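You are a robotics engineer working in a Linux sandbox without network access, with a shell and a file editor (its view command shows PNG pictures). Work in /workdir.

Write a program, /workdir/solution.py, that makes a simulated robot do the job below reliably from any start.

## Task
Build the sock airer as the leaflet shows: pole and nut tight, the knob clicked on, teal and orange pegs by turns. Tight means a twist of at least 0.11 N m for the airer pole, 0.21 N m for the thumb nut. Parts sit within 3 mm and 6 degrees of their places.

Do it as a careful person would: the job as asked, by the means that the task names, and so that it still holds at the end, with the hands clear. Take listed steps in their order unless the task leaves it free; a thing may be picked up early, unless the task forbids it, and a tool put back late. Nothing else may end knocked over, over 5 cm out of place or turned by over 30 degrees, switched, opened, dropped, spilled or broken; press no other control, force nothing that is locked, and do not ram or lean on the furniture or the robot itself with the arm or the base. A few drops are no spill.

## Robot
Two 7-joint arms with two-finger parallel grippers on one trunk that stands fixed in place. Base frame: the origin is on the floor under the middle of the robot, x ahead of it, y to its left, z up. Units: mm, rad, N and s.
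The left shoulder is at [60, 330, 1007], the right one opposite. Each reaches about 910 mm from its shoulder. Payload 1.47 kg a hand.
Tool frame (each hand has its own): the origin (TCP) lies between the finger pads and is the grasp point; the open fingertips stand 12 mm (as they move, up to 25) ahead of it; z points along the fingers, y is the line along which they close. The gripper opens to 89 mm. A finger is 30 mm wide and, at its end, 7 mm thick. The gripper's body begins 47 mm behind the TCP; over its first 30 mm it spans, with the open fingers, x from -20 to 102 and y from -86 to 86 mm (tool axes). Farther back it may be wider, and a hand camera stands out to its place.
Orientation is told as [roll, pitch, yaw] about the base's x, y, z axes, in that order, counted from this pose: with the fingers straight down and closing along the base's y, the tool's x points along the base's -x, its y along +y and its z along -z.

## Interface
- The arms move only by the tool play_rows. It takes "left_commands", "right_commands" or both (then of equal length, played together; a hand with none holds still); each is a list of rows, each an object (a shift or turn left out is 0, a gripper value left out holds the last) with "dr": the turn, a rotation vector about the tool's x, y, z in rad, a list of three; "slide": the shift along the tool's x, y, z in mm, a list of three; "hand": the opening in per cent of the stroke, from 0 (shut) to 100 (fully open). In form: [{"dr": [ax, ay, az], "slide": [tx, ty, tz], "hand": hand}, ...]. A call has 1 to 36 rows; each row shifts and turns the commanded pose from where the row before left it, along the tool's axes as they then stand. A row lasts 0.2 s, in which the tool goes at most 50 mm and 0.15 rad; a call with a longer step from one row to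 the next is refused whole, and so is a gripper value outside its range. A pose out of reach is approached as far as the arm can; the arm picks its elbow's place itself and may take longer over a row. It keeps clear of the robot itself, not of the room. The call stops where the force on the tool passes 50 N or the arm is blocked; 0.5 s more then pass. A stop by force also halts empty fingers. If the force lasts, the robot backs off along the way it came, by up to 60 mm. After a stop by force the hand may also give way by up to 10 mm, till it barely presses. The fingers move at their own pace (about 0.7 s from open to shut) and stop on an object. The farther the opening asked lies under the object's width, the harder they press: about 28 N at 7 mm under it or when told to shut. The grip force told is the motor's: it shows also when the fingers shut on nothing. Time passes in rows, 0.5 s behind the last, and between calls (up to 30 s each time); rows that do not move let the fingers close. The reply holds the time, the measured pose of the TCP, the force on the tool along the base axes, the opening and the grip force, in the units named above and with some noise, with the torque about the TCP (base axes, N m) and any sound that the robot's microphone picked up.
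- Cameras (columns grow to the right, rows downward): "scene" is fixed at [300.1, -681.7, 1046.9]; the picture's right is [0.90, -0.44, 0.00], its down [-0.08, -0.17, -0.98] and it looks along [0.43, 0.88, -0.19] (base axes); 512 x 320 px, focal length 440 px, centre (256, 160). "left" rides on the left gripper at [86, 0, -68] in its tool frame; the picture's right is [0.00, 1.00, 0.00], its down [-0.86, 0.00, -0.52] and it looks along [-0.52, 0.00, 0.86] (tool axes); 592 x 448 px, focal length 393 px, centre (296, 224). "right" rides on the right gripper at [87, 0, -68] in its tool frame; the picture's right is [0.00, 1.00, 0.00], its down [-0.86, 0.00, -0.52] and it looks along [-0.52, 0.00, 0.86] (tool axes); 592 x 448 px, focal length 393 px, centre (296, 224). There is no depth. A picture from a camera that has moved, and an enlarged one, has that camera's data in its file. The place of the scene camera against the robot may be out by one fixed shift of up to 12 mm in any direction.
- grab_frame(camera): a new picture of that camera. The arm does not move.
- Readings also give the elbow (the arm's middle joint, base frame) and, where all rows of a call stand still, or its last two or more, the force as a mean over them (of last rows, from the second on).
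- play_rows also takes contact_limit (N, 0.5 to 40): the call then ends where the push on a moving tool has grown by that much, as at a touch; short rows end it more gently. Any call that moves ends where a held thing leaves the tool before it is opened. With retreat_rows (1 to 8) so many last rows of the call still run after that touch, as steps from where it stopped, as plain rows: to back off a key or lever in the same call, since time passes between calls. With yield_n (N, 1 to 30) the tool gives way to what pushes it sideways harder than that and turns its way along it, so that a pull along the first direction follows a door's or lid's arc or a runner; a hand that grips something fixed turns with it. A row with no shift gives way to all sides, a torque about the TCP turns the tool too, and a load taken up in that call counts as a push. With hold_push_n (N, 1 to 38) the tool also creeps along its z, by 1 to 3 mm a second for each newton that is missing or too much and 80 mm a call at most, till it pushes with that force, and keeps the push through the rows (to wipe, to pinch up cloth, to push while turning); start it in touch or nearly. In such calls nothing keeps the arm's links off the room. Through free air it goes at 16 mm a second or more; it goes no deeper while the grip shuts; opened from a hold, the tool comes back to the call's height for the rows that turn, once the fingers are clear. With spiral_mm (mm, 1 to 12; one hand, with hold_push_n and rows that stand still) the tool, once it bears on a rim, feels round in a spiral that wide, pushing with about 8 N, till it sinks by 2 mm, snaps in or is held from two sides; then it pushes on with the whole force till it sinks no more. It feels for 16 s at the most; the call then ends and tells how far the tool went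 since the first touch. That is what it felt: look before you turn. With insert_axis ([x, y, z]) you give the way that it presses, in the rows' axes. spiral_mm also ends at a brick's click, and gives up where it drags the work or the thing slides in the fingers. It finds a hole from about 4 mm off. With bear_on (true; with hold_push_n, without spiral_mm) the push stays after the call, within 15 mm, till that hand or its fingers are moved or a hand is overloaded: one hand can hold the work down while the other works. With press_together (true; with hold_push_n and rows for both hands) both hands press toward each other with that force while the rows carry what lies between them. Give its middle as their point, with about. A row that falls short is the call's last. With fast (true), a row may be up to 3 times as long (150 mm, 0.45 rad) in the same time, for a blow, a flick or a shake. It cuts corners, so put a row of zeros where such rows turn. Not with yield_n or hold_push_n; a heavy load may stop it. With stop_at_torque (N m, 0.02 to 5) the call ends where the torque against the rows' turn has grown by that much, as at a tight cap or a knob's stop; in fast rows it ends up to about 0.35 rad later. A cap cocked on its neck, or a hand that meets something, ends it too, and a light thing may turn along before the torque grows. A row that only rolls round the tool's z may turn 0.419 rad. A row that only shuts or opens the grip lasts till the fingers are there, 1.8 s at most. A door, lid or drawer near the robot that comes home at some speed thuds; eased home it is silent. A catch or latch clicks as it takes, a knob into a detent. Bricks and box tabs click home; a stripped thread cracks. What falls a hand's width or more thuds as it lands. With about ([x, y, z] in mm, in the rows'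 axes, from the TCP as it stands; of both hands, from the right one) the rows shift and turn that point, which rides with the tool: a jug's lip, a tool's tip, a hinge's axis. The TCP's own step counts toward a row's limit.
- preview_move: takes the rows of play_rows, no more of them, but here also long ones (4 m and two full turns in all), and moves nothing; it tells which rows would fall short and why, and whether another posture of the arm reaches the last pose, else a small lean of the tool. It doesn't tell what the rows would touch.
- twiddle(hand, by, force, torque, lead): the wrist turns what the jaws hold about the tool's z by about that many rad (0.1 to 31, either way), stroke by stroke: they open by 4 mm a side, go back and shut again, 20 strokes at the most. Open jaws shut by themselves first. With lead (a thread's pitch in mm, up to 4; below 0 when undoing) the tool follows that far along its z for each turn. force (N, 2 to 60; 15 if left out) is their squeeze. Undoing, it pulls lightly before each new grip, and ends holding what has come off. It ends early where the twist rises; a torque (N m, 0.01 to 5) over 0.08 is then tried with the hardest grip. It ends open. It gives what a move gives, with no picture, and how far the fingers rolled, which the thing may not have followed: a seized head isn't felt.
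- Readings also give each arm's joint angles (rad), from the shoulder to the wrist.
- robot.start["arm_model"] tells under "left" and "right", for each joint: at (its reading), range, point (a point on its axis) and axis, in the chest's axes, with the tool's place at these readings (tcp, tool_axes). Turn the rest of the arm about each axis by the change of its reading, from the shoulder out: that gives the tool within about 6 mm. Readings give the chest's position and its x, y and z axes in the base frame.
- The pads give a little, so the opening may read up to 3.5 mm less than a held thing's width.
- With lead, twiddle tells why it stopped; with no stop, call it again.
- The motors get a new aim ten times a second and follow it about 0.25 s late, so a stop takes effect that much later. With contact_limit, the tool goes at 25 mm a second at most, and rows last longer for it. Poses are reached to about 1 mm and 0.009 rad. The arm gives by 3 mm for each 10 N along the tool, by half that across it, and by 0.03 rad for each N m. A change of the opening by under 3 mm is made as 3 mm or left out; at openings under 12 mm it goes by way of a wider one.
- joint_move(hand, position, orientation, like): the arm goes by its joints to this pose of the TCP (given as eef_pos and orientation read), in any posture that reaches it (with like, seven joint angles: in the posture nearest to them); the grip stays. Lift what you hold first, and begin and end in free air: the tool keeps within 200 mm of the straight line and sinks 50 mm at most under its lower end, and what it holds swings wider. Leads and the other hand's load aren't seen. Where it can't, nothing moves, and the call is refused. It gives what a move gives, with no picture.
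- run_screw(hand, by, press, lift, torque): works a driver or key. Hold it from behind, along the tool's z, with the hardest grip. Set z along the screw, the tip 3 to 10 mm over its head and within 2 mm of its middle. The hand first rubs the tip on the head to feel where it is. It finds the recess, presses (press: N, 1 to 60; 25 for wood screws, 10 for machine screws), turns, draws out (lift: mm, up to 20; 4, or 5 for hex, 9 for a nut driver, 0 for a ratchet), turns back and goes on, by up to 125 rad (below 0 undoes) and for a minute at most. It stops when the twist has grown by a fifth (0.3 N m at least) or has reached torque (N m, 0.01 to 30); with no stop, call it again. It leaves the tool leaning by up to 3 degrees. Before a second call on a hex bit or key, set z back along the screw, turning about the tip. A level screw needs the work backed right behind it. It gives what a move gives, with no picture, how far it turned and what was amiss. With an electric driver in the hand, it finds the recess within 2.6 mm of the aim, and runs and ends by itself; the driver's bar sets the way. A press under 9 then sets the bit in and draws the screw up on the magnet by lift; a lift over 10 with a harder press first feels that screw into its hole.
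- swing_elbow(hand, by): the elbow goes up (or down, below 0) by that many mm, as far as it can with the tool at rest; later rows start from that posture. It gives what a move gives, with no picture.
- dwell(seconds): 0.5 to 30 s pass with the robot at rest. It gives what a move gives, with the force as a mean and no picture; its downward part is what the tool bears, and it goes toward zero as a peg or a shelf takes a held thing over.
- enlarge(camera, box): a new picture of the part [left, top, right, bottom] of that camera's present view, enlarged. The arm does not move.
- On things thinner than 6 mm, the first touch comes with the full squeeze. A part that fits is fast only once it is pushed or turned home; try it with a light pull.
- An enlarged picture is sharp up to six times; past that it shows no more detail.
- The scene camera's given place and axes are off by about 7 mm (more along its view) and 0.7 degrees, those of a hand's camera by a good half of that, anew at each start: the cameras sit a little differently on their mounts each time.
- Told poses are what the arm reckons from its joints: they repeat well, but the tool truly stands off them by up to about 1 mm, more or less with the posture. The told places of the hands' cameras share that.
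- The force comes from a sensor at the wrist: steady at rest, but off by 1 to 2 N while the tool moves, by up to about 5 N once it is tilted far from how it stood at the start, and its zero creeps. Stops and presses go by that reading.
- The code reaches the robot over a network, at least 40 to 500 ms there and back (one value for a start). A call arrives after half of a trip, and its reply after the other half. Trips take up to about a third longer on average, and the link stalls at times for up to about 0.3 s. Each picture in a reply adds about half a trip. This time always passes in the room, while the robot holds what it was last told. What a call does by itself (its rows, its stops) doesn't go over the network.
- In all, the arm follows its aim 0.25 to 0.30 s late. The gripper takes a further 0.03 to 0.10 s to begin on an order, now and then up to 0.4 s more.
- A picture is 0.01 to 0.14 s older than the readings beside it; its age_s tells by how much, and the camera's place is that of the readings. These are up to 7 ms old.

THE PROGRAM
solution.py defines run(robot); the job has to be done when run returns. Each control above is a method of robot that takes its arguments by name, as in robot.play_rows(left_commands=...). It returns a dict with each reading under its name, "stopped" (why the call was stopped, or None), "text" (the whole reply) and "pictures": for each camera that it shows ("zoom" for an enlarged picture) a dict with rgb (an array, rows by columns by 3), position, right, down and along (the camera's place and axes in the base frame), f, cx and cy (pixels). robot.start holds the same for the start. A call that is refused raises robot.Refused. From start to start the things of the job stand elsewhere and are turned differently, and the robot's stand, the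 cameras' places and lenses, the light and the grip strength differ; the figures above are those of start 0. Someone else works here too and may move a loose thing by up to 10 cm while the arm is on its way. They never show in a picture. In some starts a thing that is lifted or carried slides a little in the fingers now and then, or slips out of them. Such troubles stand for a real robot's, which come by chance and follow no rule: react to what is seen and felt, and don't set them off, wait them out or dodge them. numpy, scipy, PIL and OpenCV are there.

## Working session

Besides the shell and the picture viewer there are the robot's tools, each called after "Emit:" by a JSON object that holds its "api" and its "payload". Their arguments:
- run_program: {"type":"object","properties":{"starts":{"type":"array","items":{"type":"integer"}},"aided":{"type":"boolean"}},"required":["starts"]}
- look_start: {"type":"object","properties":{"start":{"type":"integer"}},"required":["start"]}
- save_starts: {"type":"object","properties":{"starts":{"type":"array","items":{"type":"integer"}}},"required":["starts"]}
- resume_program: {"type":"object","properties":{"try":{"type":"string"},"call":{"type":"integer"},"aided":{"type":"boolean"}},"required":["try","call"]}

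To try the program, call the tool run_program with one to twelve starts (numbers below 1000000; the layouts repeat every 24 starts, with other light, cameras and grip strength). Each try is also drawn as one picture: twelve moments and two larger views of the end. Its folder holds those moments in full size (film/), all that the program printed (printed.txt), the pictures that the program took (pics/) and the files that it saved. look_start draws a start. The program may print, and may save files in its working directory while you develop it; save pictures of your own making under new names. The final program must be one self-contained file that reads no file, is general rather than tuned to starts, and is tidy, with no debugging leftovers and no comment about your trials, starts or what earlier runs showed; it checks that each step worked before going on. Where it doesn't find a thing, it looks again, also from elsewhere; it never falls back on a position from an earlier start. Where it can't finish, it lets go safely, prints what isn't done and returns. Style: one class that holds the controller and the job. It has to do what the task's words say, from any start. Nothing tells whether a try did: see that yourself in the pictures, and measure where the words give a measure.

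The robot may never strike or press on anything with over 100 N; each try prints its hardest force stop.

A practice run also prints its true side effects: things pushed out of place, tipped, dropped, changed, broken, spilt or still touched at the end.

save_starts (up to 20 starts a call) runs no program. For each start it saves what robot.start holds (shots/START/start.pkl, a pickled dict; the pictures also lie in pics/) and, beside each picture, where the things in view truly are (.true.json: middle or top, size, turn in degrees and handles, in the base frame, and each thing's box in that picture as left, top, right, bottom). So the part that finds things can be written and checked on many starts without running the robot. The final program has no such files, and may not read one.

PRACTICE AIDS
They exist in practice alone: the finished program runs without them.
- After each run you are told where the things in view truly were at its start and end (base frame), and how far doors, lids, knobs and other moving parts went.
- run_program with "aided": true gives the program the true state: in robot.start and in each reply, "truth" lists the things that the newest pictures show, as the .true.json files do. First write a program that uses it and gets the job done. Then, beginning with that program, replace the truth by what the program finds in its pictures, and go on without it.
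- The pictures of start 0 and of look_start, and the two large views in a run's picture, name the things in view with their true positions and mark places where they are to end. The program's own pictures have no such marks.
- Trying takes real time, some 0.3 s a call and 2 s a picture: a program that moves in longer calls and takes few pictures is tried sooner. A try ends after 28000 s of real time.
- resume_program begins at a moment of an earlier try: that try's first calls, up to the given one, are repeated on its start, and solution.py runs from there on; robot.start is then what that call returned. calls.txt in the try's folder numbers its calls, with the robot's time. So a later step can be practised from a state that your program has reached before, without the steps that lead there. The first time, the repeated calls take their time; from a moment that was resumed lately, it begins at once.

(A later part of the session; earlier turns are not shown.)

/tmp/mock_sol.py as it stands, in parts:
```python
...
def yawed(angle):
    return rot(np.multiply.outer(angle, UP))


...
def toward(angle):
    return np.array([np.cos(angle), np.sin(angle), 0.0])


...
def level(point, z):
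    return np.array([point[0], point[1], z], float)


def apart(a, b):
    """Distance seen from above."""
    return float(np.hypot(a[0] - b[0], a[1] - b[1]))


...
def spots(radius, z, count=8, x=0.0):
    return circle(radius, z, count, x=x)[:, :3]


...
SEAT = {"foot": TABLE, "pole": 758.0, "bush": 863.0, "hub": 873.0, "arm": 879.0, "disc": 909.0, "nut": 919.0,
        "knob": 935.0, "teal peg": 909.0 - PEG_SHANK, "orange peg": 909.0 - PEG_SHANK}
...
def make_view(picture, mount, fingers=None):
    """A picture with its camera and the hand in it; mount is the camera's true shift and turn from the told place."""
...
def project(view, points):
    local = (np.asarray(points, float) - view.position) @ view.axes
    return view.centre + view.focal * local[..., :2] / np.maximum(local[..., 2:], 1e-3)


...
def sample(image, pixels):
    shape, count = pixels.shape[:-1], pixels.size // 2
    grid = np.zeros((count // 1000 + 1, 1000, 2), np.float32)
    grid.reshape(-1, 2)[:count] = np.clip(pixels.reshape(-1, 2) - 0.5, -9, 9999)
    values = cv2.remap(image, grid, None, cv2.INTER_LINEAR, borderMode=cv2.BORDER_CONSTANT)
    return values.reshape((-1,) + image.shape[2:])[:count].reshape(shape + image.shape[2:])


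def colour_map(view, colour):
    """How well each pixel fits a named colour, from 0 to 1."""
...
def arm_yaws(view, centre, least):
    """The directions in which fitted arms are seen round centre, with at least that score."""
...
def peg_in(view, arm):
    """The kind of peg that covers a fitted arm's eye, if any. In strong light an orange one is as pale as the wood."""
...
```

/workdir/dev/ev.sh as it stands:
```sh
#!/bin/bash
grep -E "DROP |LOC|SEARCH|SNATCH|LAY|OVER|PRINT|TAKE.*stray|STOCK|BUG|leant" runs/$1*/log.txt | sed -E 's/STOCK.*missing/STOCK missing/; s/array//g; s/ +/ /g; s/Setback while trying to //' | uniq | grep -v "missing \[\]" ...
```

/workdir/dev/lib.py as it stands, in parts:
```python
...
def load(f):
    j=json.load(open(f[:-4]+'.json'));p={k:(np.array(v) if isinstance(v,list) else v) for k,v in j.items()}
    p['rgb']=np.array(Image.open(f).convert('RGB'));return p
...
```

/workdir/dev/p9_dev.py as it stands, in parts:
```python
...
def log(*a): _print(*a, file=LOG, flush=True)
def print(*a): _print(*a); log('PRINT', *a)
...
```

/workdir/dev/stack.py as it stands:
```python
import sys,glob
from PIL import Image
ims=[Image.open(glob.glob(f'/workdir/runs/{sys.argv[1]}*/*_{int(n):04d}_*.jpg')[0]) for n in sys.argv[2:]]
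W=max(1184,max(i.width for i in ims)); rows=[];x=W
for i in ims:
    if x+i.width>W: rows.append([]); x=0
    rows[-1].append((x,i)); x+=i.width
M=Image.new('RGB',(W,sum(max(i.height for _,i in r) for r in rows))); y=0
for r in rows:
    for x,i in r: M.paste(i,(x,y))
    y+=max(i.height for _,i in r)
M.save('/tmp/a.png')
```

View /tmp/a.png

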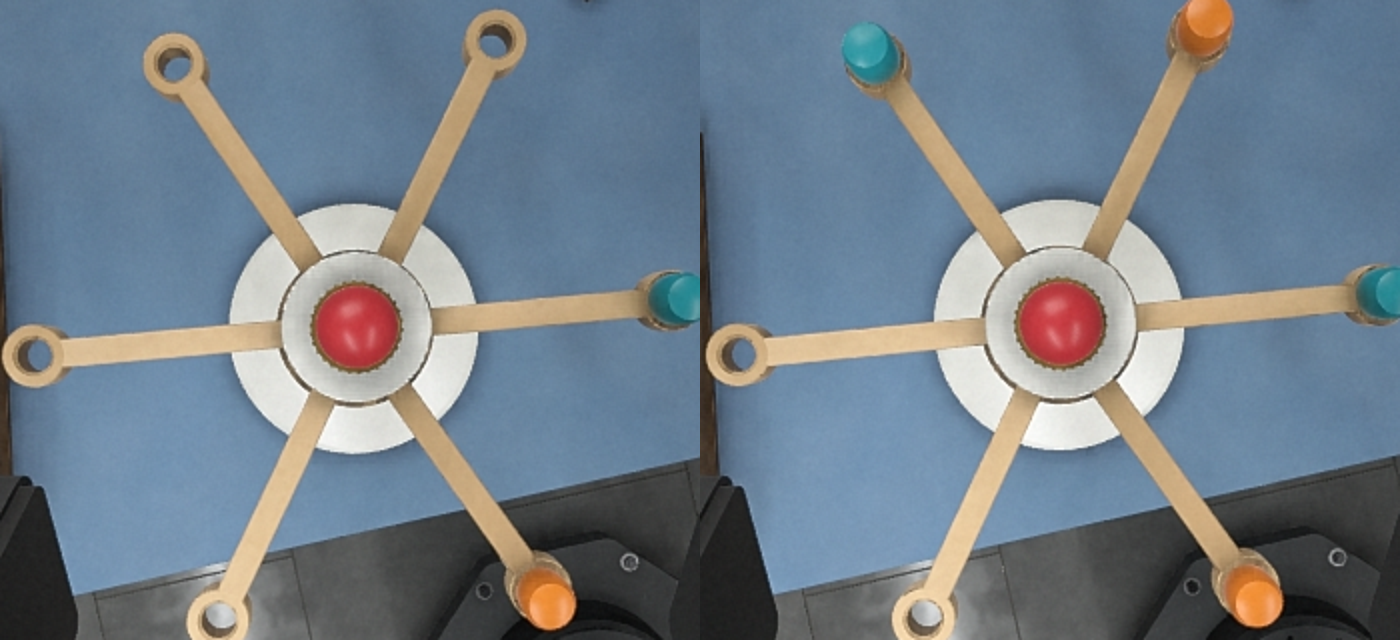

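```bash
cd /workdir && sed -n 1,331p dev/p2_vision.py
```

```text
# ---------------------------------------------------------------- the parts
# A part's origin is the middle of its lowest face (an arm's: the tip of its tenon), z points up.
# An outline is a table of edge samples: point, tangent, outward normal, and the sign of the
# brightness step along the normal (0 where either may occur).

SOCKET, SOCKET_RADIUS, HUB_HEIGHT = 10.5, 20.0, 24.0
ARM_LENGTH, ARM_HEIGHT, TENON = 95.0, 30.0, 18.0
POLE_LENGTH, PEG_SHANK = 186.0, 57.0
PITCH = 1.25
THREAD = {"pole": 3.5, "nut": 7.5}  # how far above its seat a threaded part rests before it is turned
PEGS = ("orange peg", "teal peg")
TWO_FACED = ("bush", "disc")  # the same either way up


def circle(radius, z, count, sign=0, x=0.0):
    a = (np.arange(count) + 0.5) * 2 * np.pi / count
    c, s, o = np.cos(a), np.sin(a), np.zeros(count)
    return np.c_[x + radius * c, radius * s, o + z, -s, c, o, c, s, o, o + sign]


def segment(a, b, normal, count, sign=0):
    a, b = np.array(a, float), np.array(b, float)
    along = np.linspace(0, 1, count)[:, None]
    return np.c_[a + along * (b - a), np.tile(np.r_[unit(b - a), normal, sign], (count, 1))]


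def placed(outline, axes, origin=0.0):
    return np.c_[outline[:, :3] @ axes.T + origin, outline[:, 3:6] @ axes.T, outline[:, 6:9] @ axes.T, outline[:, 9]]


def turned_outline(part, eye):
    """The silhouette of a turned part, and its marked creases, as seen from the point eye."""
    radii, heights = np.array(part.profile, float).T
    rims = [circle(r, z, int(np.clip(5 * r, 32, 90))) for r, z in part.profile + part.bore]
    distance = np.hypot(eye[0], eye[1])
    for (r0, z0), (r1, z1) in zip(part.profile, part.profile[1:]):
        if z1 - z0 > 4 and r0 == r1 and distance > r0:
            count = int((z1 - z0) * distance / np.linalg.norm(eye - z1 * UP) / 1.5) + 2
            for side in (-1, 1):
                out = toward(bearing(eye) + side * np.arccos(r0 / distance))
                rims.append(segment(r0 * out + (z0 + 1) * UP, r0 * out + (z1 - 1) * UP, out, min(count, 30)))
    creases = [circle(r, z, int(np.clip(5 * r, 32, 90)), sign) for r, z, sign in part.creases]
    is_rim = np.arange(sum(map(len, rims + creases))) < sum(map(len, rims))
    outline = np.vstack(rims + creases)
    points = outline[:, :3]
    hole = max([r for r, _ in part.bore], default=-1.0)

    def pierces(steps):
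        probe = points[:, None] + unit(eye - points)[:, None] * steps[:, None]
        r, z = np.hypot(probe[..., 0], probe[..., 1]), probe[..., 2]
        body = (r < np.interp(z, heights, radii) - 0.02) & (z > 0.02) & (z < heights[-1] - 0.02)
        if part.bore:
            body &= (r > hole + 0.02) & ((r > hole + 1) | ((z > part.bore[0][1]) & (z < part.bore[-1][1])))
        return body.any(axis=1)

    in_front = pierces(np.geomspace(0.3, 1.2 * max(heights[-1], 2 * radii.max()), 40))
    return outline[~in_front & ~(is_rim & pierces(-np.geomspace(0.3, 2.0, 4)))]


def hub_outline():
    half, inset = SOCKET / 2, SOCKET / 2 - 1.2
    sides = [segment((s * half, -inset, 0), (s * half, inset, 0), (s, 0, 0), 4, 1) for s in (-1, 1)]
    sides += [segment((-inset, s * half, 0), (inset, s * half, 0), (0, s, 0), 4, 1) for s in (-1, 1)]
    socket = placed(np.vstack(sides), UPRIGHT, np.array([SOCKET_RADIUS, 0, HUB_HEIGHT]))
    rims = [circle(29.5, HUB_HEIGHT, 60), circle(5.5, HUB_HEIGHT, 16, 1)]
    return np.vstack(rims + [placed(socket, yawed(k * np.pi / 3)) for k in range(6)])


def arm_outline(eye=None):
    """The top of an arm, and its tenon where the eye looks at that end."""
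    ring = circle(10.95, ARM_HEIGHT - 0.3, 48, x=ARM_LENGTH)
    edges = [ring[ring[:, 0] > ARM_LENGTH - 8], circle(7.2, ARM_HEIGHT, 32, 1, ARM_LENGTH)]
    edges += [segment((-3, 4.8 * s, ARM_HEIGHT - 0.3), (82, 4.8 * s, ARM_HEIGHT - 0.3), (0, s, 0), 24) for s in (-1, 1)]
    edges.append(segment((-4.7, -3.5, ARM_HEIGHT - 0.3), (-4.7, 3.5, ARM_HEIGHT - 0.3), (-1, 0, 0), 10))
    if eye is not None and eye[0] < -20:
        edges += [segment((-4.8, 4.9 * s, 4), (-4.8, 4.9 * s, ARM_HEIGHT - 2), (0, s, 0), 12) for s in (-1, 1)]
        edges.append(segment((-5, -3.5, 2), (-5, 3.5, 2), (-1, 0, 0), 10))
    return np.vstack(edges)


def tumbled_arm_outline(eye):
    """The edges of an arm as seen from any side."""
    top, side = ARM_HEIGHT - 0.2, 4.8
    corners = np.array([(85, 0, top), (-side, 0, top), (-side, 0, 1), (side, 0, 1), (side, 0, TENON + 0.2), (85, 0, TENON + 0.2)])
    across = np.array([0, side, 0])
    edges = [segment(a + s * across, b + s * across, (0, s, 0), int(np.linalg.norm(b - a) / 4) + 4)[1:-1]
             for a, b in zip(corners, corners[1:]) for s in (-1, 1)]
    edges += [segment(corner - across, corner + across, UP, 7)[1:-1] for corner in corners[1:4]]
    ring = SimpleNamespace(profile=[(10.9, 0), (10.9, 12)], bore=[(6.5, 0), (6.5, 12)], creases=[])
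    centre = np.array([ARM_LENGTH, 0, TENON])
    ring = placed(turned_outline(ring, eye - centre), UPRIGHT, centre)[::2]
    outline = np.vstack(edges + [ring[ring[:, 0] > 86]])
    return outline[~screened(eye, outline[:, :3], 0.0, UPRIGHT, PARTS["arm"].boxes[:2] * 0.97 + 0.3)]


def outline_of(kind, eye, tumbled=False):
    """The edges of a part as seen from the point eye, in the part's axes. A tumbled part may show any side."""
    if kind == "arm":
        return tumbled_arm_outline(eye) if tumbled else arm_outline(eye)
    if kind == "hub" and eye[2] > HUB_HEIGHT + 20 * tumbled:
        return np.vstack([hub_outline(), turned_outline(PARTS[kind], eye)]) if tumbled else hub_outline()
    return turned_outline(PARTS[kind], eye)


def spots(radius, z, count=8, x=0.0):
    return circle(radius, z, count, x=x)[:, :3]


def turned_part(profile, bore=(), creases=(), **facts):
    """A part of revolution. shell: points all over it; boxes: boxes that hold it."""
    steps = list(zip(profile, profile[1:] + [(0.0, profile[-1][1])]))
    shell = [spots(r, z, int(r) + 4) for a, b in steps
             for r, z in np.linspace(a, b, int(np.hypot(a[0] - b[0], a[1] - b[1]) / 7) + 1, endpoint=False)]
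    boxes = [[(-r * c, r * c), (-r * s, r * s), (a[1], b[1])] for a, b in steps if b[1] - a[1] > 0.3
             for r in [max(a[0], b[0])] for c, s in ((1, 0.42), (0.8, 0.8), (0.42, 1))]
    return SimpleNamespace(profile=list(profile), bore=list(bore), creases=list(creases), height=profile[-1][1],
                           radius=max(r for r, _ in profile), shell=np.vstack(shell), boxes=np.array(boxes), **facts)


def peg_part(colour):
    return turned_part([(4.5, 0), (5.6, 2), (5.6, 56.9), (7.2, 57), (9, 58.6), (9, 69.6), (7.4, 73.6)],
                       creases=[(7.4, 73.6, 0)], count=3, rest=744.0, colour=colour, paint=spots(4, 73.6),
                       template=circle(9, 66, 24), width=18.0, play=10.0, bite=60.0, leans=(0.55, 0.7, 0.4, 0.85))


# count, rest: how many there are, and the height of their origin as they are laid out.
# colour, paint, template: the colour seen at the paint points, and the edges to search for.
# width, play, bite, leans: the width in the jaws, how much wider they open, the height at which
# the fingers end, and the leans of the tool that suit, best first.
PARTS = {
    "foot": turned_part(
        [(68, 0), (70, 2), (70, 9), (9, 17.9), (4, 18), (4, 30.5), (3, 32)], creases=[(3, 32, 0)],
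        count=1, rest=TABLE, colour="white", paint=spots(59, 11, 13), template=circle(70, 8, 60),
        width=8.0, play=28.0, bite=20.5, leans=(0.0, 0.2, 0.4, 0.6)),
    "pole": turned_part(
        [(9, 0), (9, 104), (5, 104.01), (5, 159.3), (4, 160), (4, 184.5), (3, POLE_LENGTH)],
        creases=[(3, POLE_LENGTH, 0)], count=1, rest=748.0, colour="white",
        paint=np.outer(np.arange(15, 100, 12), UP),
        template=np.vstack([segment((0, r * s, a), (0, r * s, b), (0, s, 0), n) for s in (-1, 1)
                            for r, a, b, n in ((9, 4, 100, 16), (5, 125, 158, 4))]
                           + [np.roll(circle(9, 0, 24), 5, axis=0)[:10]]),
        width=10.0, play=26.0, bite=120.0, leans=(0.65, 0.8, 0.9, 1.0)),
    "bush": turned_part(
        [(15.5, 0), (16, 0.5), (16, 9.5), (15.5, 10)], bore=[(5.5, 1), (5.5, 9)],
        count=1, rest=748.0, colour="dark", paint=spots(11, 10),
        template=np.vstack([circle(16, 9.5, 36), circle(6, 10, 8)]),
        width=32.0, play=14.0, bite=2.2, leans=(0.75, 0.6, 0.9, 1.0)),
    "hub": turned_part(
        [(29.5, 0), (29.5, HUB_HEIGHT)], count=1, rest=TABLE, colour="wood", paint=spots(11, HUB_HEIGHT),
        template=hub_outline()[::2], width=59.0, play=14.0, bite=4.0, leans=(0.6, 0.75, 0.45, 0.9)),
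    "arm": SimpleNamespace(
        count=6, rest=747.0, colour="wood", paint=np.array([[x, 0, ARM_HEIGHT] for x in range(0, 85, 12)], float),
        template=arm_outline()[::2], width=10.0, play=14.0, bite=20.0, leans=(0.0,), height=ARM_HEIGHT, radius=11.0,
        shell=np.vstack([[(x, y, z) for x in np.arange(-5, 86, 6) for y in (-5, 5) for z in (TENON, ARM_HEIGHT)],
                         spots(11, ARM_HEIGHT, 12, ARM_LENGTH), spots(11, TENON, 12, ARM_LENGTH), spots(7, 0, 4)]),
        boxes=np.array([[(-5, 85), (-5, 5), (TENON, ARM_HEIGHT)], [(-5, 5), (-5, 5), (0, TENON)],
                        [(84, 106), (-11, 11), (TENON, ARM_HEIGHT)]])),
    "disc": turned_part(
        [(25.2, 0), (26, 0.8), (26, 9.2), (25.2, 10)], bore=[(5.5, 1), (5.5, 9)], creases=[(6.5, 10, 0)],
        count=1, rest=748.0, colour="white", paint=spots(16, 10),
        template=np.vstack([circle(26, 9.5, 36), circle(5.7, 9, 12)]),
        width=52.0, play=14.0, bite=2.2, leans=(0.75, 0.6, 0.9, 1.0)),
    "nut": turned_part(
        [(8, 0), (8, 4.59), (14.9, 4.6), (14.9, 13.4), (14.3, 14)], bore=[(4.3, 0), (4.3, 14)],
        count=1, rest=TABLE, colour="brass", paint=spots(9, 14),
        template=np.vstack([circle(14.8, 14, 28), circle(4.3, 14, 12)]),
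        width=30.5, play=14.0, bite=3.0, leans=(0.6, 0.75, 0.45, 0.9)),
    "knob": turned_part(
        [(8.6, 0), (8.6, 8.5), (11.2, 12), (12.2, 18), (12, 23.3), (8.4, 28), (3, 30.3)],
        count=1, rest=TABLE, colour="red", paint=spots(7, 20), template=circle(12.3, 20, 28),
        width=24.4, play=14.0, bite=7.0, leans=(0.3, 0.45, 0.15, 0.6, 0.75)),
    "teal peg": peg_part("teal"),
    "orange peg": peg_part("orange"),
}

# The height of each part's origin in the finished airer.
SEAT = {"foot": TABLE, "pole": 758.0, "bush": 863.0, "hub": 873.0, "arm": 879.0, "disc": 909.0, "nut": 919.0,
        "knob": 935.0, "teal peg": 909.0 - PEG_SHANK, "orange peg": 909.0 - PEG_SHANK}
POLE_TIP = SEAT["pole"] + POLE_LENGTH

# The rack, the block and the tray: boxes about the middle of the parts on them, x along their row.
SUPPORTS = {
    ("arm",): [[(-124, 124), (13, 21), (-1, 18)], [(-124, 124), (70.5, 78.5), (-1, 18)], [(-118, 118), (-10, 78), (-7, -1)]],
    PEGS: [[(-60, 60), (-36, 36), (-4, 32)]],
    ("pole", "bush", "disc"): [[(-94, 94), (-35, 35), (-8, 0)], [(62, 68), (-3, 3), (0, 14)]],
}


def grasp(kind, lean):
    """The tool's position and axes, in the part's axes, as it holds the part."""
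    part = PARTS[kind]
    tip = tip_ahead(part.width)
    if kind == "arm":
        return np.array([26.0, 0.0, part.bite + tip]), attitude(np.pi)
    axes = attitude(0.0, lean)
    on_axis, corner = axes @ [-15.5 * min(1.0, lean / 0.75), 0, tip], axes @ [-15.5, 0, tip]
    return np.array([-on_axis[0], 0.0, part.bite - corner[2]]), axes


# ---------------------------------------------------------------- pictures

def make_view(picture, mount, fingers=None):
    """A picture with its camera and the hand in it; mount is the camera's true shift and turn from the told place."""
    u, _, vt = np.linalg.svd(np.array([picture["right"], picture["down"], picture["along"]], float).T)
    axes = u @ vt
    return SimpleNamespace(image=cv2.GaussianBlur(np.asarray(picture["rgb"], np.float32), (0, 0), 0.8),
                           position=np.asarray(picture["position"], float) + axes @ mount[:3],
                           axes=axes @ rot(mount[3:]), focal=float(picture["f"]),
                           centre=np.array([picture["cx"], picture["cy"]], float), fingers=fingers, maps={})


def project(view, points):
    local = (np.asarray(points, float) - view.position) @ view.axes
    return view.centre + view.focal * local[..., :2] / np.maximum(local[..., 2:], 1e-3)


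def on_level(view, pixels, z):
    flat = (np.asarray(pixels, float) - view.centre) / view.focal
    sight = np.concatenate([flat, np.ones_like(flat[..., :1])], axis=-1) @ view.axes.T
    return view.position + sight * (z - view.position[2]) / sight[..., 2:]


def in_picture(view, pixels, margin=3.0):
    height, width = view.image.shape[:2]
    return np.all((pixels > margin) & (pixels < [width - margin, height - margin]), axis=-1)


def pixel_size(view, point):
    """Millimetres a pixel at that point."""
    return float((np.asarray(point) - view.position) @ view.axes[:, 2]) / view.focal


def sample(image, pixels):
    shape, count = pixels.shape[:-1], pixels.size // 2
    grid = np.zeros((count // 1000 + 1, 1000, 2), np.float32)
    grid.reshape(-1, 2)[:count] = np.clip(pixels.reshape(-1, 2) - 0.5, -9, 9999)
    values = cv2.remap(image, grid, None, cv2.INTER_LINEAR, borderMode=cv2.BORDER_CONSTANT)
    return values.reshape((-1,) + image.shape[2:])[:count].reshape(shape + image.shape[2:])


def colour_map(view, colour):
    """How well each pixel fits a named colour, from 0 to 1."""
    if colour not in view.maps:
        def over(values, low, high):
            return np.clip((values - low) / (high - low), 0, 1)

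        logs = np.log(view.image + 6)
        red, blue, green = logs[..., 0] - logs[..., 1], logs[..., 2] - logs[..., 1], view.image[..., 1]
        neutral = over(np.abs(red), 0.24, 0.15) * over(blue, 0.17, 0.09) * over(blue, -0.3, -0.2)
        view.maps[colour] = np.asarray({
            "white": lambda: neutral * over(green, 55, 80),
            "dark": lambda: over(np.abs(red), 0.3, 0.18) * over(np.abs(blue), 0.3, 0.18) * over(green, 150, 110),
            "wood": lambda: over(red - blue, 0.1, 0.22) * over(red, 0.48, 0.38) * over(green, 45, 70),
            "brass": lambda: np.maximum(over(blue, -0.2, -0.4) * over(red, 0.48, 0.36),
                                        over(green, 170, 210) * over(blue, 0.08, 0.02) * over(red, 0.3, 0.2)),
            "red": lambda: over(red, 0.35, 0.6) * over(blue, -0.3, -0.15),
            "orange": lambda: over(red + over(green, 150, 230) * 0.3, 0.3, 0.45) * over(blue, -0.3, -0.5),
            "teal": lambda: over(red, -0.3, -0.5) * over(blue, 0.24, 0.14),
        }[colour](), np.float32)
    return view.maps[colour]


def direction_map(view, blur):
    """Edge directions as doubled angles, of length near 1 on clear edges and near 0 elsewhere."""
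    key = round(blur, 1)
    if key not in view.maps:
        logs = cv2.GaussianBlur(np.log(view.image + 10), (0, 0), blur)
        gx, gy = (cv2.Sobel(logs, cv2.CV_32F, *order, scale=(blur + 0.8) / 8) for order in ((1, 0), (0, 1)))
        xx, yy, xy = (gx * gx).sum(2), (gy * gy).sum(2), (gx * gy).sum(2)
        view.maps[key] = np.dstack([xx - yy, 2 * xy]) / (xx + yy + 0.07 ** 2)[..., None]
    return view.maps[key]


def match(view, template, places, axes, step):
    """How well the template's edges are seen at each of the poses."""
    size = pixel_size(view, places.mean(0) + axes[0] @ template[:, :3].mean(0))
    field = direction_map(view, max(0.6, 0.55 * step / size))
    scores = []
    for start in range(0, len(places), 2000):
        turn, shift = axes[start:start + 2000].transpose(0, 2, 1), places[start:start + 2000, None]
        at = project(view, template[:, :3] @ turn + shift)
        t = unit(project(view, (template[:, :3] + 0.1 * template[:, 3:6]) @ turn + shift) - at)
        seen = sample(field, at)
        scores.append(np.mean(seen[..., 0] * (t[..., 1] ** 2 - t[..., 0] ** 2) - seen[..., 1] * 2 * t[..., 0] * t[..., 1], 1))
    return np.concatenate(scores)


def grid_around(centre, half, step):
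    half = np.broadcast_to(half, 2)
    x, y = np.meshgrid(*(np.arange(-np.floor(h / step), np.floor(h / step) + 0.5) * step for h in half))
    return np.asarray(centre, float) + np.c_[x.ravel(), y.ravel(), np.zeros(x.size)]


def spot(view, kind, centre, half, step=2.0, least=0.45):
    """Upright parts of that kind around centre and at its height, best first, as (score, place, yaw)."""
    part = PARTS[kind]
    places = grid_around(centre, half, step)
    colour = colour_map(view, part.colour)
    places = places[sample(colour, project(view, places[:, None] + part.paint[:2])).max(1) > 0.3]
    if kind in ("arm", "hub"):
        yaws = np.arange(0, 2 * np.pi, 0.04) if kind == "arm" else np.arange(0, np.pi / 3, 0.07)
        paint = part.paint @ yawed(yaws).transpose(0, 2, 1)
        painted = np.array([sample(colour, project(view, places[:, None] + points)).mean(1) for points in paint])
        turn, index = np.nonzero(painted > (0.85 if kind == "arm" else 0.55))
        places, angles, painted = places[index], yaws[turn], painted[turn, index]
    else:
        painted = sample(colour, project(view, places[:, None] + part.paint)).mean(1)
        places, painted = places[painted > 0.55], painted[painted > 0.55]
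        angles = np.arctan2(*(view.position - places).T[1::-1])
    if not len(places):
        return []
    scores = match(view, part.template, places, yawed(angles), step) * np.minimum(painted + 0.2, 1)
    found = []
    while scores.max() >= least and len(found) < part.count + 4:
        best = int(scores.argmax())
        found.append((float(scores[best]), places[best], float(angles[best])))
        scores = np.where(np.linalg.norm(places - places[best], axis=1) < 17, -1, scores)
    return found


def arm_yaws(view, centre, least):
    """The directions in which fitted arms are seen round centre, with at least that score."""
    yaws = np.linspace(0, 2 * np.pi, 720, endpoint=False)
    template = arm_outline()[arm_outline()[:, 0] > 12]
    scores = match(view, template, centre + SOCKET_RADIUS * yawed(yaws)[:, :, 0], yawed(yaws), 2.5).reshape(6, -1)
    best = np.square(np.maximum(scores, 0)).sum(0).argmax()
    return yaws.reshape(6, -1)[scores[:, best] > least, best]
```

```bash
cd /workdir && cat dev/lib.py | head -40; ls dev; cat runs/033_start66/pics/559_left.json | head -c 600
```

```text
import os,pickle,json,sys
from PIL import Image
for f in ('p1_geom.py','p2_vision.py','p2b_stray.py'):
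    exec(compile(open('/workdir/dev/'+f).read(),f,'exec'))
def load(f):
    j=json.load(open(f[:-4]+'.json'));p={k:(np.array(v) if isinstance(v,list) else v) for k,v in j.items()}
    p['rgb']=np.array(Image.open(f).convert('RGB'));return p
MOUNT4={'right':np.array([-2.16,-1.8,-1.8,-.00172,.00374,-.00042]),'left':np.array([3.5,2.4,14.7,-.00367,.00309,.00052])}
def overlay(view,founds,scale=1,gain=1.):
    im=np.clip(255*(np.clip(view.image,0,255)/255)**(1/gain),0,255).astype(np.uint8).copy()
    if scale!=1: im=cv2.resize(im,None,fx=scale,fy=scale,interpolation=cv2.INTER_CUBIC)
    for f in founds:
        if not hasattr(f,'outline'): continue
        uv=project(view,f.outline[:,:3]@f.axes.T+f.place)*scale
        for p,c in zip(uv,f.edges.clear):
            if np.abs(p).max()<5000: cv2.circle(im,(int(p[0]*16-8),int(p[1]*16-8)),20,(0,255,0) if c else (255,0,255),-1,cv2.LINE_AA,4)
    return im
def mont(ims,n,out):
    h=max(i.shape[0] for i in ims);w=max(i.shape[1] for i in ims)
    M=np.zeros((h*((len(ims)+n-1)//n),w*n,3),np.uint8)
    for k,i in enumerate(ims): M[k//n*h:k//n*h+i.shape[0],k%n*w:k%n*w+i.shape[1]]=i
    Image.fromarray(M).save(out)
def plane_grid(v,O,U,W,u0,u1,w0,w1,res,step,gain=1.):
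    u=np.arange(u0,u1,res);w=np.arange(w1,w0,-res)
    P=np.asarray(O,float)+u[None,:,None]*U+w[:,None,None]*W
    im=np.clip(255*(np.clip(sample(v.image,project(v,P)),0,255)/255)**(1/gain),0,255).astype(np.uint8).copy();g=im.copy()
    for a in np.arange(np.ceil(u0/step)*step,u1,step):
        x=int(round((a-u0)/res));cv2.line(g,(x,0),(x,len(w)),(255,255,0),1);cv2.putText(im,'%d'%a,(x+1,10),0,.33,(255,0,0));cv2.putText(g,'%d'%a,(x+1,10),0,.33,(255,0,0))
    for a in np.arange(np.ceil(w0/step)*step,w1,step):
        y=int(round((w1-a)/res));cv2.line(g,(0,y),(len(u),y),(255,255,0),1);cv2.putText(im,'%d'%a,(0,y-1),0,.33,(255,0,0));cv2.putText(g,'%d'%a,(0,y-1),0,.33,(255,0,0))
    return cv2.addWeighted(im,.7,g,.3,0)
np.set_printoptions(precision=3,suppress=True,linewidth=150)
import glob,re
def replay(run):
    """(call, kind, view, place before, place after, support, hand) for each logged fit"""
    d=glob.glob(f'/workdir/runs/{run}*')[0]
    mount=pickle.load(open(sorted(glob.glob(d+'/ck_*.pkl'),key=lambda f:float(os.path.basename(f).split('_')[1]))[-1],'rb'))[1]['mount']
    zooms=sorted(glob.glob(d+'/pics/*_zoom.png'),key=lambda f:int(os.path.basename(f).split('_')[0]))
    fits=[];hand=None
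    for l in open(d+'/log.txt'):
__pycache__
base.py
build.sh
ev.sh
exp.py
lg.sh
lib.py
mock.py
opts.py
p1_geom.py
p2_vision.py
p2b_stray.py
p3_control.py
p4_take.py
p5_rescue.py
p6_steps.py
p9_dev.py
stack.py
sub.py
tloc.py
tloc2.py
vis0.py
{"position": [600.7, 210.7, 1192.0], "right": [-0.2134, -0.9769, 0.0057], "down": [-0.9769, 0.2134, -0.0043], "along": [0.0029, -0.0065, -1.0], "f": 393.1, "cx": 296.0, "cy": 224.0, "age_s": 0.041}
```

```bash
cd /workdir && cat > dev/tpeg.py <<'E'
exec(open('/workdir/dev/lib.py').read())
rows=[]
for d in sorted(glob.glob('/workdir/runs/02[6-9]*')+glob.glob('/workdir/runs/03*')):
    cks=sorted(glob.glob(d+'/ck_*.pkl'),key=lambda f:float(os.path.basename(f).split('_')[1]))
    if not cks: continue
    try: st=pickle.load(open(cks[-1],'rb'))[1]
    except Exception as e: continue
    foot=[t for t in st['things'] if t.kind=='foot' and t.state=='fitted']
    if not foot: continue
    n=0
    for f in sorted(glob.glob(d+'/pics/*_left.json')+glob.glob(d+'/pics/*_right.json')):
        j=json.load(open(f))
        if abs(j['position'][2]-1190)>12 or j['along'][2]>-.99 or apart(j['position'],foot[0].place)>15: continue
        v=make_view(load(f[:-5]+'.png'),st['mount'][f.split('_')[-1][:-5]])
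        c=level(foot[0].place,SEAT['arm'])
        if sample(colour_map(v,'red'),project(v,level(c,960)[None]))[0]<.5: continue
        n+=1
        if n>3: break
        for yaw in arm_yaws(v,c,-1):
            arm=SimpleNamespace(place=c+20*toward(yaw),axes=yawed(yaw))
            P=lambda r,z,x: project(v,spots(r,z,x=x)@arm.axes.T+arm.place)
            eye,top,bar=(sample(v.image,P(*a)) for a in ((3,24,95),(4,47,95),(3,30,60)))
            rows.append((f.split('/')[3]+'/'+f.split('/')[-1][:3],peg_in(v,arm),eye.mean(0),top.mean(0),bar.mean(0),sample(v.image,P(6,40,95))[:,0].min()))
pickle.dump(rows,open('/tmp/pegs.pkl','wb'))
E
python3 dev/tpeg.py; python3 - <<'E'
import pickle,numpy as np
from collections import Counter
rows=pickle.load(open('/tmp/pegs.pkl','rb'));print(Counter(r[1] for r in rows))
import matplotlib;matplotlib.use('Agg');import matplotlib.pyplot as P
f,a=P.subplots(1,2,figsize=(13,6))
for n,k,e,t,b,m in rows:
    c={None:'k','teal peg':'c','orange peg':'r'}[k]
    a[0].plot(np.log(e[0]/b[0]),np.log((e[2]+6)/(e[0]+6))-np.log((b[2]+6)/(b[0]+6)),c+'.')
    a[1].plot(np.log(t[0]/b[0]),np.log((t[2]+6)/(t[0]+6))-np.log((b[2]+6)/(b[0]+6)),c+'.')
P.savefig('/tmp/a.png',dpi=80)
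E
```

```text
Counter({'orange peg': 84, 'teal peg': 76, None: 74})Traceback (most recent call last):
  File "<stdin>", line 4, in <module>
ModuleNotFoundError: No module named 'matplotlib'
```

```bash
cd /workdir && python3 - <<'E'
import pickle,numpy as np
rows=pickle.load(open('/tmp/pegs.pkl','rb'))
F=lambda e,b:(np.log(e[0]/b[0]),np.log((e[2]+6)/(e[0]+6))-np.log((b[2]+6)/(b[0]+6)))
for k in (None,'orange peg'):
    R=[r for r in rows if r[1]==k]
    X=np.array([F(r[2],r[4])+F(r[3],r[4]) for r in R])
    print(k,np.percentile(X,[0,5,25,50,75,95,100],axis=0).round(2).T)
    idx=np.argsort(X[:,1]) if k is None else np.argsort(-X[:,1])
    for i in idx[:7]: print('  ',R[i][0],X[i].round(2),R[i][2].round(),R[i][3].round(),R[i][4].round())
E
```

```text
None [[-1.28 -1.05 -0.82 -0.69 -0.57 -0.29 -0.24]
 [-0.21 -0.04  0.29  0.49  0.64  0.77  0.8 ]
 [-0.49 -0.43 -0.38 -0.32 -0.27 -0.19 -0.15]
 [-0.18 -0.08 -0.01  0.05  0.12  0.28  0.32]]
   033_start64/620 [-0.81 -0.21 -0.49 -0.14] [102.  77.  54.] [141. 115.  82.] [229. 199. 155.]
   033_start81/101 [-0.5  -0.08 -0.31 -0.  ] [128. 100.  72.] [154. 127.  95.] [210. 175. 130.]
   033_start81/777 [-0.46 -0.08 -0.28 -0.  ] [139. 109.  79.] [165. 137. 102.] [220. 184. 137.]
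   033_start81/103 [-0.55 -0.07 -0.27 -0.  ] [128. 100.  73.] [170. 140. 105.] [223. 186. 139.]
   032_start55/783 [-0.95 -0.02 -0.45 -0.18] [74. 67. 55.] [122. 105.  78.] [191. 177. 149.]
   028_start33/542 [-0.58 -0.01 -0.31  0.02] [95. 69. 46.] [125.  95.  63.] [170. 131.  85.]
   032_start55/708 [-1.04 -0.01 -0.47 -0.16] [64. 58. 48.] [114.  97.  73.] [181. 167. 140.]
orange peg [[-0.41 -0.32 -0.2  -0.12  0.03  0.13  0.17]
 [-1.11 -1.08 -0.95 -0.9  -0.73  0.02  0.32]
 [-0.21 -0.02  0.02  0.09  0.14  0.18  0.21]
 [-1.   -0.92 -0.76 -0.62 -0.42 -0.12  0.07]]
   033_start66/615 [-0.19  0.32 -0.2   0.07] [195. 192. 186.] [191. 170. 141.] [234. 204. 162.]
   033_start66/629 [-0.18  0.32 -0.19  0.07] [191. 188. 182.] [188. 167. 139.] [228. 199. 157.]
   033_start66/559 [-0.15  0.32 -0.18  0.07] [195. 193. 186.] [190. 169. 140.] [228. 199. 157.]
   028_start33/554 [-0.22  0.28 -0.21  0.05] [148. 128. 103.] [151. 117.  82.] [185. 144.  96.]
   032_start60/639 [ 0.    0.02  0.   -0.12] [255. 235. 174.] [254. 217. 150.] [254. 231. 170.]
   032_start60/619 [ 0.01  0.02  0.01 -0.12] [254. 226. 168.] [254. 210. 145.] [251. 221. 162.]
   032_start60/622 [ 0.02  0.01  0.02 -0.14] [244. 217. 162.] [243. 199. 137.] [239. 212. 157.]
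```

```bash
cd /workdir && python3 - <<'E'
import pickle,numpy as np
rows=pickle.load(open('/tmp/pegs.pkl','rb'))
for k in (None,'orange peg'):
    R=[r for r in rows if r[1]==k]
    X=np.array([r[5]/r[4][0] for r in R])
    idx=np.argsort(-X) if k is None else np.argsort(X)
    print(k,[(R[i][0][2:],round(float(X[i]),2)) for i in idx[:10]])
E
```

```text
None [('3_start81/101', 0.55), ('8_start38/399', 0.54), ('3_start81/103', 0.54), ('8_start38/417', 0.53), ('8_start33/586', 0.53), ('2_start55/708', 0.53), ('3_start68/612', 0.52), ('8_start33/542', 0.52), ('3_start68/612', 0.52), ('2_start55/783', 0.51)]
orange peg [('8_start33/554', 0.48), ('3_start66/559', 0.56), ('3_start66/615', 0.59), ('3_start66/629', 0.61), ('3_start67/814', 0.63), ('3_start81/103', 0.64), ('3_start81/101', 0.65), ('2_start60/622', 0.65), ('2_start60/619', 0.65), ('7_start26/551', 0.66)]
```

```bash
cd /workdir && cat dev/mock.py; python3 dev/stack.py 033_start62 505; cat dev/sub.py
```

```text
import os,sys,pickle,glob,time,traceback
os.system('cd /workdir && cat dev/p1_geom.py dev/p2_vision.py dev/p2b_stray.py dev/p3_control.py dev/p4_take.py dev/p5_rescue.py dev/p6_steps.py > /tmp/mock_sol.py')
exec(compile(open('/tmp/mock_sol.py').read(),'/tmp/mock_sol.py','exec'))
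np.set_printoptions(precision=2,suppress=True,linewidth=170)
class Robot:
    class Refused(Exception): pass
    def __init__(s):
        s.start=pickle.load(open(sorted(glob.glob('/workdir/shots/*/start.pkl'))[0],'rb')); s.r=dict(s.start); s.next_width=None; s.rows=0
    def play_rows(s,left_commands=None,right_commands=None,**k):
        h='left' if left_commands else 'right'
        p=np.array(s.r[h+'_eef_pos'],float); R=Rotation.from_euler('xyz',s.r[h+'_orientation']).as_matrix()@TOLD_ZERO
        for row in left_commands or right_commands:
            s.rows+=1
            assert np.linalg.norm(row.get('slide',[0,0,0]))<=50 and np.linalg.norm(row.get('dr',[0,0,0]))<=.15,row
            p=p+R@np.array(row.get('slide',[0,0,0]),float); R=R@rot(row.get('dr',[0,0,0]))
            if 'hand' in row:
                assert 0<=row['hand']<=100
                s.r[h+'_grip_width']=row['hand']*STROKE/100 if row['hand'] or s.next_width is None else s.next_width
        s.r[h+'_eef_pos']=p.tolist(); s.r[h+'_orientation']=Rotation.from_matrix(R@TOLD_ZERO).as_euler('xyz').tolist()
        s.r[h+'_joint angles']=PLAIN_POSTURE
        return {**s.r,'stopped':None,'text':''}
    def dwell(s,**k): return {**s.r,'stopped':None,'text':''}
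    def joint_move(s,hand,position,orientation,like):
        s.r[hand+'_eef_pos']=position; s.r[hand+'_orientation']=orientation; return s.dwell()
def fit(views,kind,place,axes,*a,**k): return SimpleNamespace(place=place,axes=axes,support=1.,count=300)
def desc(hand,d):
    p,R=d.pose(hand); return f"{hand[0]}{p.round().astype(int)} lean={np.arccos(-R[2,2]):.2f} roll={wrap(heading_and_lean(R)[0]-d.radial(hand,p)):.1f} spare={d.spare(hand,p,R):.0f}"
class Mock(AirerBuilder):
    def look(s,*a): return None
    def close_on(s,hand,thing,position,width,play,back):
        s.robot.next_width=width-1; super().close_on(hand,thing,position,width,play,back); s.last=thing
        cl=[c for c in s.clouds(thing)]
        s.out.append(f"GRIP {desc(hand,s)} w={width} gap={s.gaps(hand,[s.pose(hand)],width+10,cl).min():.0f}")
    def hand_over(s,ways):
        s.robot.next_width=PARTS[s.held.kind].width-1; oh=s.hold; 
        def hold(hand,*a):
            if hand!=s.held.hand: s.out.append('OVER '+desc('left',s)+' '+desc('right',s))
            oh(hand,*a)
        s.hold=hold
        try: return super().hand_over(ways)
        finally: del s.hold
    def let_go(s,hand,*a,**k):
        s.out.append(f"LAY {desc(hand,s)} tilt={np.degrees(np.arccos(s.held.axes[2,2])):.0f}"); super().let_go(hand,*a,**k)
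    def locate(s,kind,lead,axes):
        t=s.last; s.look_round(lead,60); axes=t.axes
        if kind in TWO_FACED and axes[2,2]<0: t.place,axes=t.place+PARTS[kind].height*axes[:,2],axes@FINGERS_DOWN
        th=new_thing(kind,t.place,axes,'stray'); th.place=th.place-(cloud_of(th)[:,2].min()-TABLE)*UP; s.things.append(th)
for run in sys.argv[1:]:
    for f in sorted(glob.glob(f'/workdir/runs/031_start{run}/case_*.loc')):
        kind,place,axes,sup=pickle.load(open(f,'rb'))
        if sup<.55: continue
        c=pickle.load(open(f[:-4]+'.pkl','rb'))
        ck=pickle.load(open(min(glob.glob(os.path.dirname(f)+'/ck_*'),key=lambda f:float(os.path.basename(f).split('_')[1])),'rb'))[1]
        d=Mock(Robot()); d.out=[]; d.supports=supports_under(ck['things'])
        for h in HANDS: d.unwind(h)
        d.things=[new_thing(t.kind,t.place,t.axes,t.state) for t in c['things']]
        th=new_thing(kind,place,axes,'stray')
        if kind in TWO_FACED and axes[2,2]<0: th.place,th.axes=place+PARTS[kind].height*axes[:,2],axes@FINGERS_DOWN
        above=cloud_of(th)[:,2].min()-TABLE; th.place=th.place-(above if above<1.5 else 0)*UP
        d.things=[t for t in d.things if t.kind!=kind or t.state=='fitted' or kind in PEGS+('arm',)]+[th]
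        goal=d.site(kind) if kind not in PEGS else level(eye_of(d.find('arm','fitted')[0]),SEAT[kind])
        t0=time.process_time(); head=f'{run}/{f[-5]} {kind} {th.place.round().astype(int)} tilt={np.degrees(np.arccos(th.axes[2,2])):.0f}'
        try:
            got,_=d.fetch(kind,goal,67 if kind in PEGS else 30); res='ok' if got is th or got.home is None else 'OTHER'
        except RuntimeError as e: res=str(e)
        except Exception: res=traceback.format_exc()[-600:]
        print(f"{head} -> {res} cpu={time.process_time()-t0:.0f} rows={d.robot.rows}",*d.out,sep='\n     ',flush=True)
def from_ck(run,k=-1):
    f=sorted(glob.glob(f'/workdir/runs/{run}*/ck_*.pkl'),key=lambda f:float(os.path.basename(f).split('_')[1]))[k]
    i,state=pickle.load(open(f,'rb')); d=Mock(Robot()); d.out=[]
    for h in HANDS: d.unwind(h)
    for key in ('things','supports','misses','mount'): setattr(d,key,state[key])
    return d
def sub(p,pairs):
    p='/workdir/dev/'+p; s=open(p).read()
    for a,b in pairs:
        assert s.count(a)==1,(p,a,s.count(a)); s=s.replace(a,b)
    open(p,'w').write(s)
```

View /tmp/a.png

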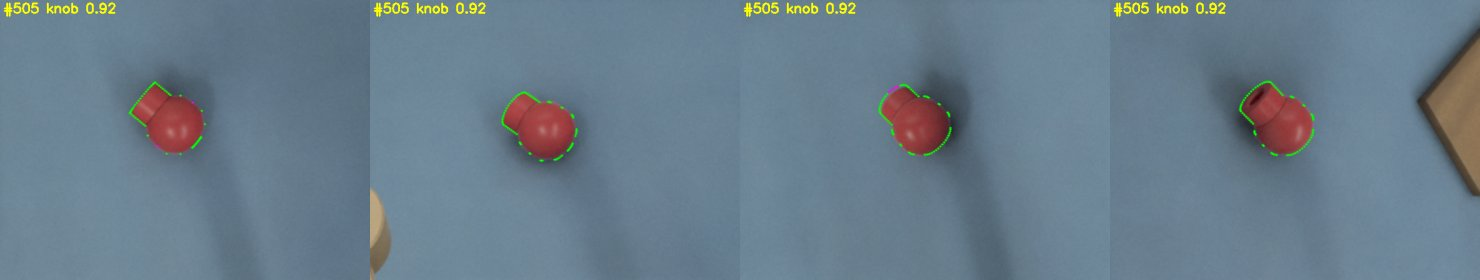

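```bash
cd /workdir && for s in 81 64; do echo "=== $s"; W=110 dev/ev.sh 033_start$s | grep -v RECOVER; done
```

```text
=== 81
PRINT fit the bush: the fingers met something at the bush.
DROP arm at [ 553.65 284.14 1022.36]
PRINT fit the arms: the arm slipped out of the fingers.
 STOCK missing ['arm']
 SEARCH arm []
 LOC #277 arm sup=0.96/491 at [566.7 341.2 745.2] tilt=90 low=740.0
 SNATCH arm [566.69 341.23 745.24]
 SNATCH -> True
 OVER? arm
 OVER -> True
PRINT fit the arms: the arm slipped out of the fingers.
 STOCK missing ['arm']
 SEARCH arm [([680., 266., 768.]), ([677., 263., 768.]), ([678., 253., 768.]), ([676., 276., 768.]), ([678., 2
 LOC #353 arm sup=0.97/560 at [652.7 313.4 740.8] tilt=10 low=739.9
 SNATCH arm [652.73 313.37 740.91]
 SNATCH -> True
 OVER? arm
 OVER -> False
 LAY arm
 LOC #378 arm sup=0.97/537 at [524.9 26.3 740.4] tilt=10 low=739.4
 SNATCH arm [524.94 26.33 740.93]
 SNATCH -> True
 OVER? arm
 OVER -> False
 LAY arm
 LOC #404 arm sup=0.99/536 at [524.9 25.6 740.4] tilt=10 low=739.5
 SNATCH arm [524.86 25.62 740.93]
 SNATCH -> True
 OVER? arm
 OVER -> False
 LAY arm
 LOC #430 arm sup=0.97/537 at [524.2 25.4 740.2] tilt=10 low=739.2
 SNATCH arm [524.24 25.45 740.94]
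 SNATCH -> True
 OVER? arm
 OVER -> False
 LAY arm
 LOC #456 arm sup=0.98/536 at [525.5 25.6 740.6] tilt=10 low=739.3
 SNATCH arm [525.51 25.65 741.26]
 SNATCH -> True
PRINT fit the arms: the arm can't be got the right way up.
 OVER? arm
 OVER -> False
 LAY arm
 LOC #490 arm sup=0.98/526 at [524. 25.6 740.4] tilt=10 low=739.5
 SNATCH arm [523.96 25.56 740.9 ]
 SNATCH -> True
 OVER? arm
 OVER -> False
 LAY arm
 LOC #516 arm sup=0.99/535 at [524.4 25.4 740.1] tilt=10 low=739.1
 SNATCH arm [524.42 25.41 740.93]
 SNATCH -> True
 OVER? arm
 OVER -> False
 LAY arm
 LOC #542 arm sup=0.97/531 at [524.4 26.2 740.3] tilt=10 low=739.4
 SNATCH arm [524.36 26.23 740.93]
 SNATCH -> True
 OVER? arm
 OVER -> False
 LAY arm
 LOC #570 arm sup=0.98/526 at [544.1 -45.4 740.4] tilt=10 low=739.5
 TAKE left arm stray [544.07 -45.35 740.87] 0.0
PRINT fit the pegs: the orange peg isn't where it was.
PRINT fit the pegs: the orange peg slipped out of the fingers.
 STOCK missing ['orange peg']
 SEARCH orange peg []
DROP orange peg at [675.6 184.4 987.15]
PRINT fit the pegs: the orange peg slipped out of the fingers.
 STOCK missing ['orange peg']
 SEARCH orange peg []
PRINT fit the pegs: no loose orange peg is to be seen.
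 STOCK missing ['orange peg']
 SEARCH orange peg []
PRINT fit the pegs: no loose orange peg is to be seen.
 STOCK missing ['orange peg']
 SEARCH orange peg []
 LOC #915 orange peg sup=0.39/76 at [607.8 231.3 910.1] tilt=134 low=853.5
PRINT fit the pegs: no loose orange peg is to be seen.
 STOCK missing ['orange peg']
 SEARCH orange peg []
PRINT fit the pegs: no loose orange peg is to be seen.
 STOCK missing ['orange peg']
 SEARCH orange peg []
PRINT fit the pegs: no loose orange peg is to be seen.
 STOCK missing ['orange peg']
 SEARCH orange peg []
PRINT fit the pegs: no loose orange peg is to be seen.
PRINT FAILED fit the pegs
PRINT real 2856 cpu 225
=== 64
DROP arm at [ 618.51 202.17 1022.36]
PRINT fit the arms: the arm slipped out of the fingers.
 STOCK missing ['arm']
 SEARCH arm [([802., 231., 768.]), ([798., 241., 768.]), ([798., 225., 768.])]
 LOC #198 arm sup=0.90/525 at [785.5 280.1 745.5] tilt=88 low=740.3
 SNATCH arm [785.5 280.07 745.2 ]
 SNATCH -> True
 OVER? arm
 OVER -> False
 LAY arm
 LOC #228 arm sup=0.97/500 at [ 508.5 -169.1 745.1] tilt=90 low=739.9
 SNATCH arm [ 508.53 -169.1 745.26]
 SNATCH -> True
 OVER? arm
 OVER -> True
DROP disc at [ 842. -2.4 1013.7]
PRINT fit the disc: the disc slipped out of the fingers.
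 STOCK missing ['disc']
 SEARCH disc [([846., -2., 753.]), ([846., -4., 753.]), ([846., -4., 753.]), ([846., -4., 753.]), ([846., -4.,
 LOC #408 disc sup=0.92/645 at [846.6 -2.8 747. ] tilt=1 low=746.4
 TAKE right disc stray [846.61 -2.76 747.01] 0.75
DROP nut at [518.6 20.4 974.48]
PRINT screw on the nut: the nut slipped out of the fingers.
 STOCK missing ['nut']
 SEARCH nut [([522., 26., 748.]), ([522., 26., 748.]), ([522., 26., 748.])]
 LOC #474 nut sup=0.83/419 at [521.4 25.5 738.3] tilt=1 low=738.1
 TAKE right nut stray [521.43 25.55 740. ] 0.6
DROP teal peg at [ 543.68 100.36 1038.8 ]
PRINT fit the pegs: the teal peg slipped out of the fingers.
 STOCK missing ['teal peg']
 SEARCH teal peg [([546., 36., 810.])]
 LOC #597 teal peg sup=0.51/642 at [591.4 -7.9 739.1] tilt=70 low=734.7
 LOC #614 teal peg sup=0.91/659 at [592.8 -9.3 744. ] tilt=86 low=738.6
 SNATCH teal peg [592.84 -9.32 745.44]
 SNATCH -> True
 OVER? teal peg
 OVER -> False
 LAY teal peg
PRINT fit the pegs: the teal peg slipped out of the fingers.
 STOCK missing ['teal peg']
 SEARCH teal peg [([606., -46., 810.]), ([608., -70., 810.])]
 LOC #679 teal peg sup=0.43/330 at [686.4 -90.3 810.7] tilt=124 low=763.3
 LOC #693 teal peg sup=0.89/635 at [532.9 -34.2 744.8] tilt=86 low=739.4
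 SNATCH teal peg [532.93 -34.17 745.45]
 SNATCH -> True
 OVER? teal peg
 OVER -> False
 LAY teal peg
 LOC #723 teal peg sup=0.89/662 at [656.3 0.5 744.5] tilt=86 low=739.3
 SNATCH teal peg [656.28 0.48 745.45]
PRINT fit the pegs: the right hand doesn't reach its place.
 STOCK missing ['teal peg']
 SEARCH teal peg []
 LOC #768 teal peg sup=0.89/660 at [656.4 0.5 744.5] tilt=86 low=739.2
 SNATCH teal peg [656.38 0.47 745.45]
 SNATCH -> True
 OVER? teal peg
 OVER -> True
PRINT fit the pegs: no loose orange peg is to be seen.
DROP orange peg at [ 637.44 -92.61 1008.9 ]
PRINT fit the pegs: the orange peg slipped out of the fingers.
 STOCK missing ['orange peg']
 SEARCH orange peg [([644., -50., 810.]), ([644., -26., 810.]), ([628., -26., 810.])]
 LOC #929 orange peg sup=0.19/432 at [686. -91. 846.7] tilt=176 low=772.8
 LOC #946 orange peg sup=0.16/431 at [ 637.6 -112.3 746.1] tilt=19 low=744.6
 LOC #960 orange peg sup=0.92/661 at [644.7 43.6 744.4] tilt=86 low=739.0
 SNATCH orange peg [644.67 43.64 745.44]
PRINT fit the pegs: the right hand doesn't reach its place.
 STOCK missing ['orange peg']
 SEARCH orange peg [([644., -26., 810.]), ([644., -50., 810.]), ([628., -26., 810.])]
 LOC #1008 orange peg sup=0.17/403 at [636.1 -88.2 852.1] tilt=178 low=778.3
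 LOC #1025 orange peg sup=0.93/662 at [644.8 43.7 744. ] tilt=86 low=738.7
 SNATCH orange peg [644.82 43.7 745.44]
 SNATCH -> True
 OVER? orange peg
 OVER -> True
PRINT real 2998 cpu 158
```

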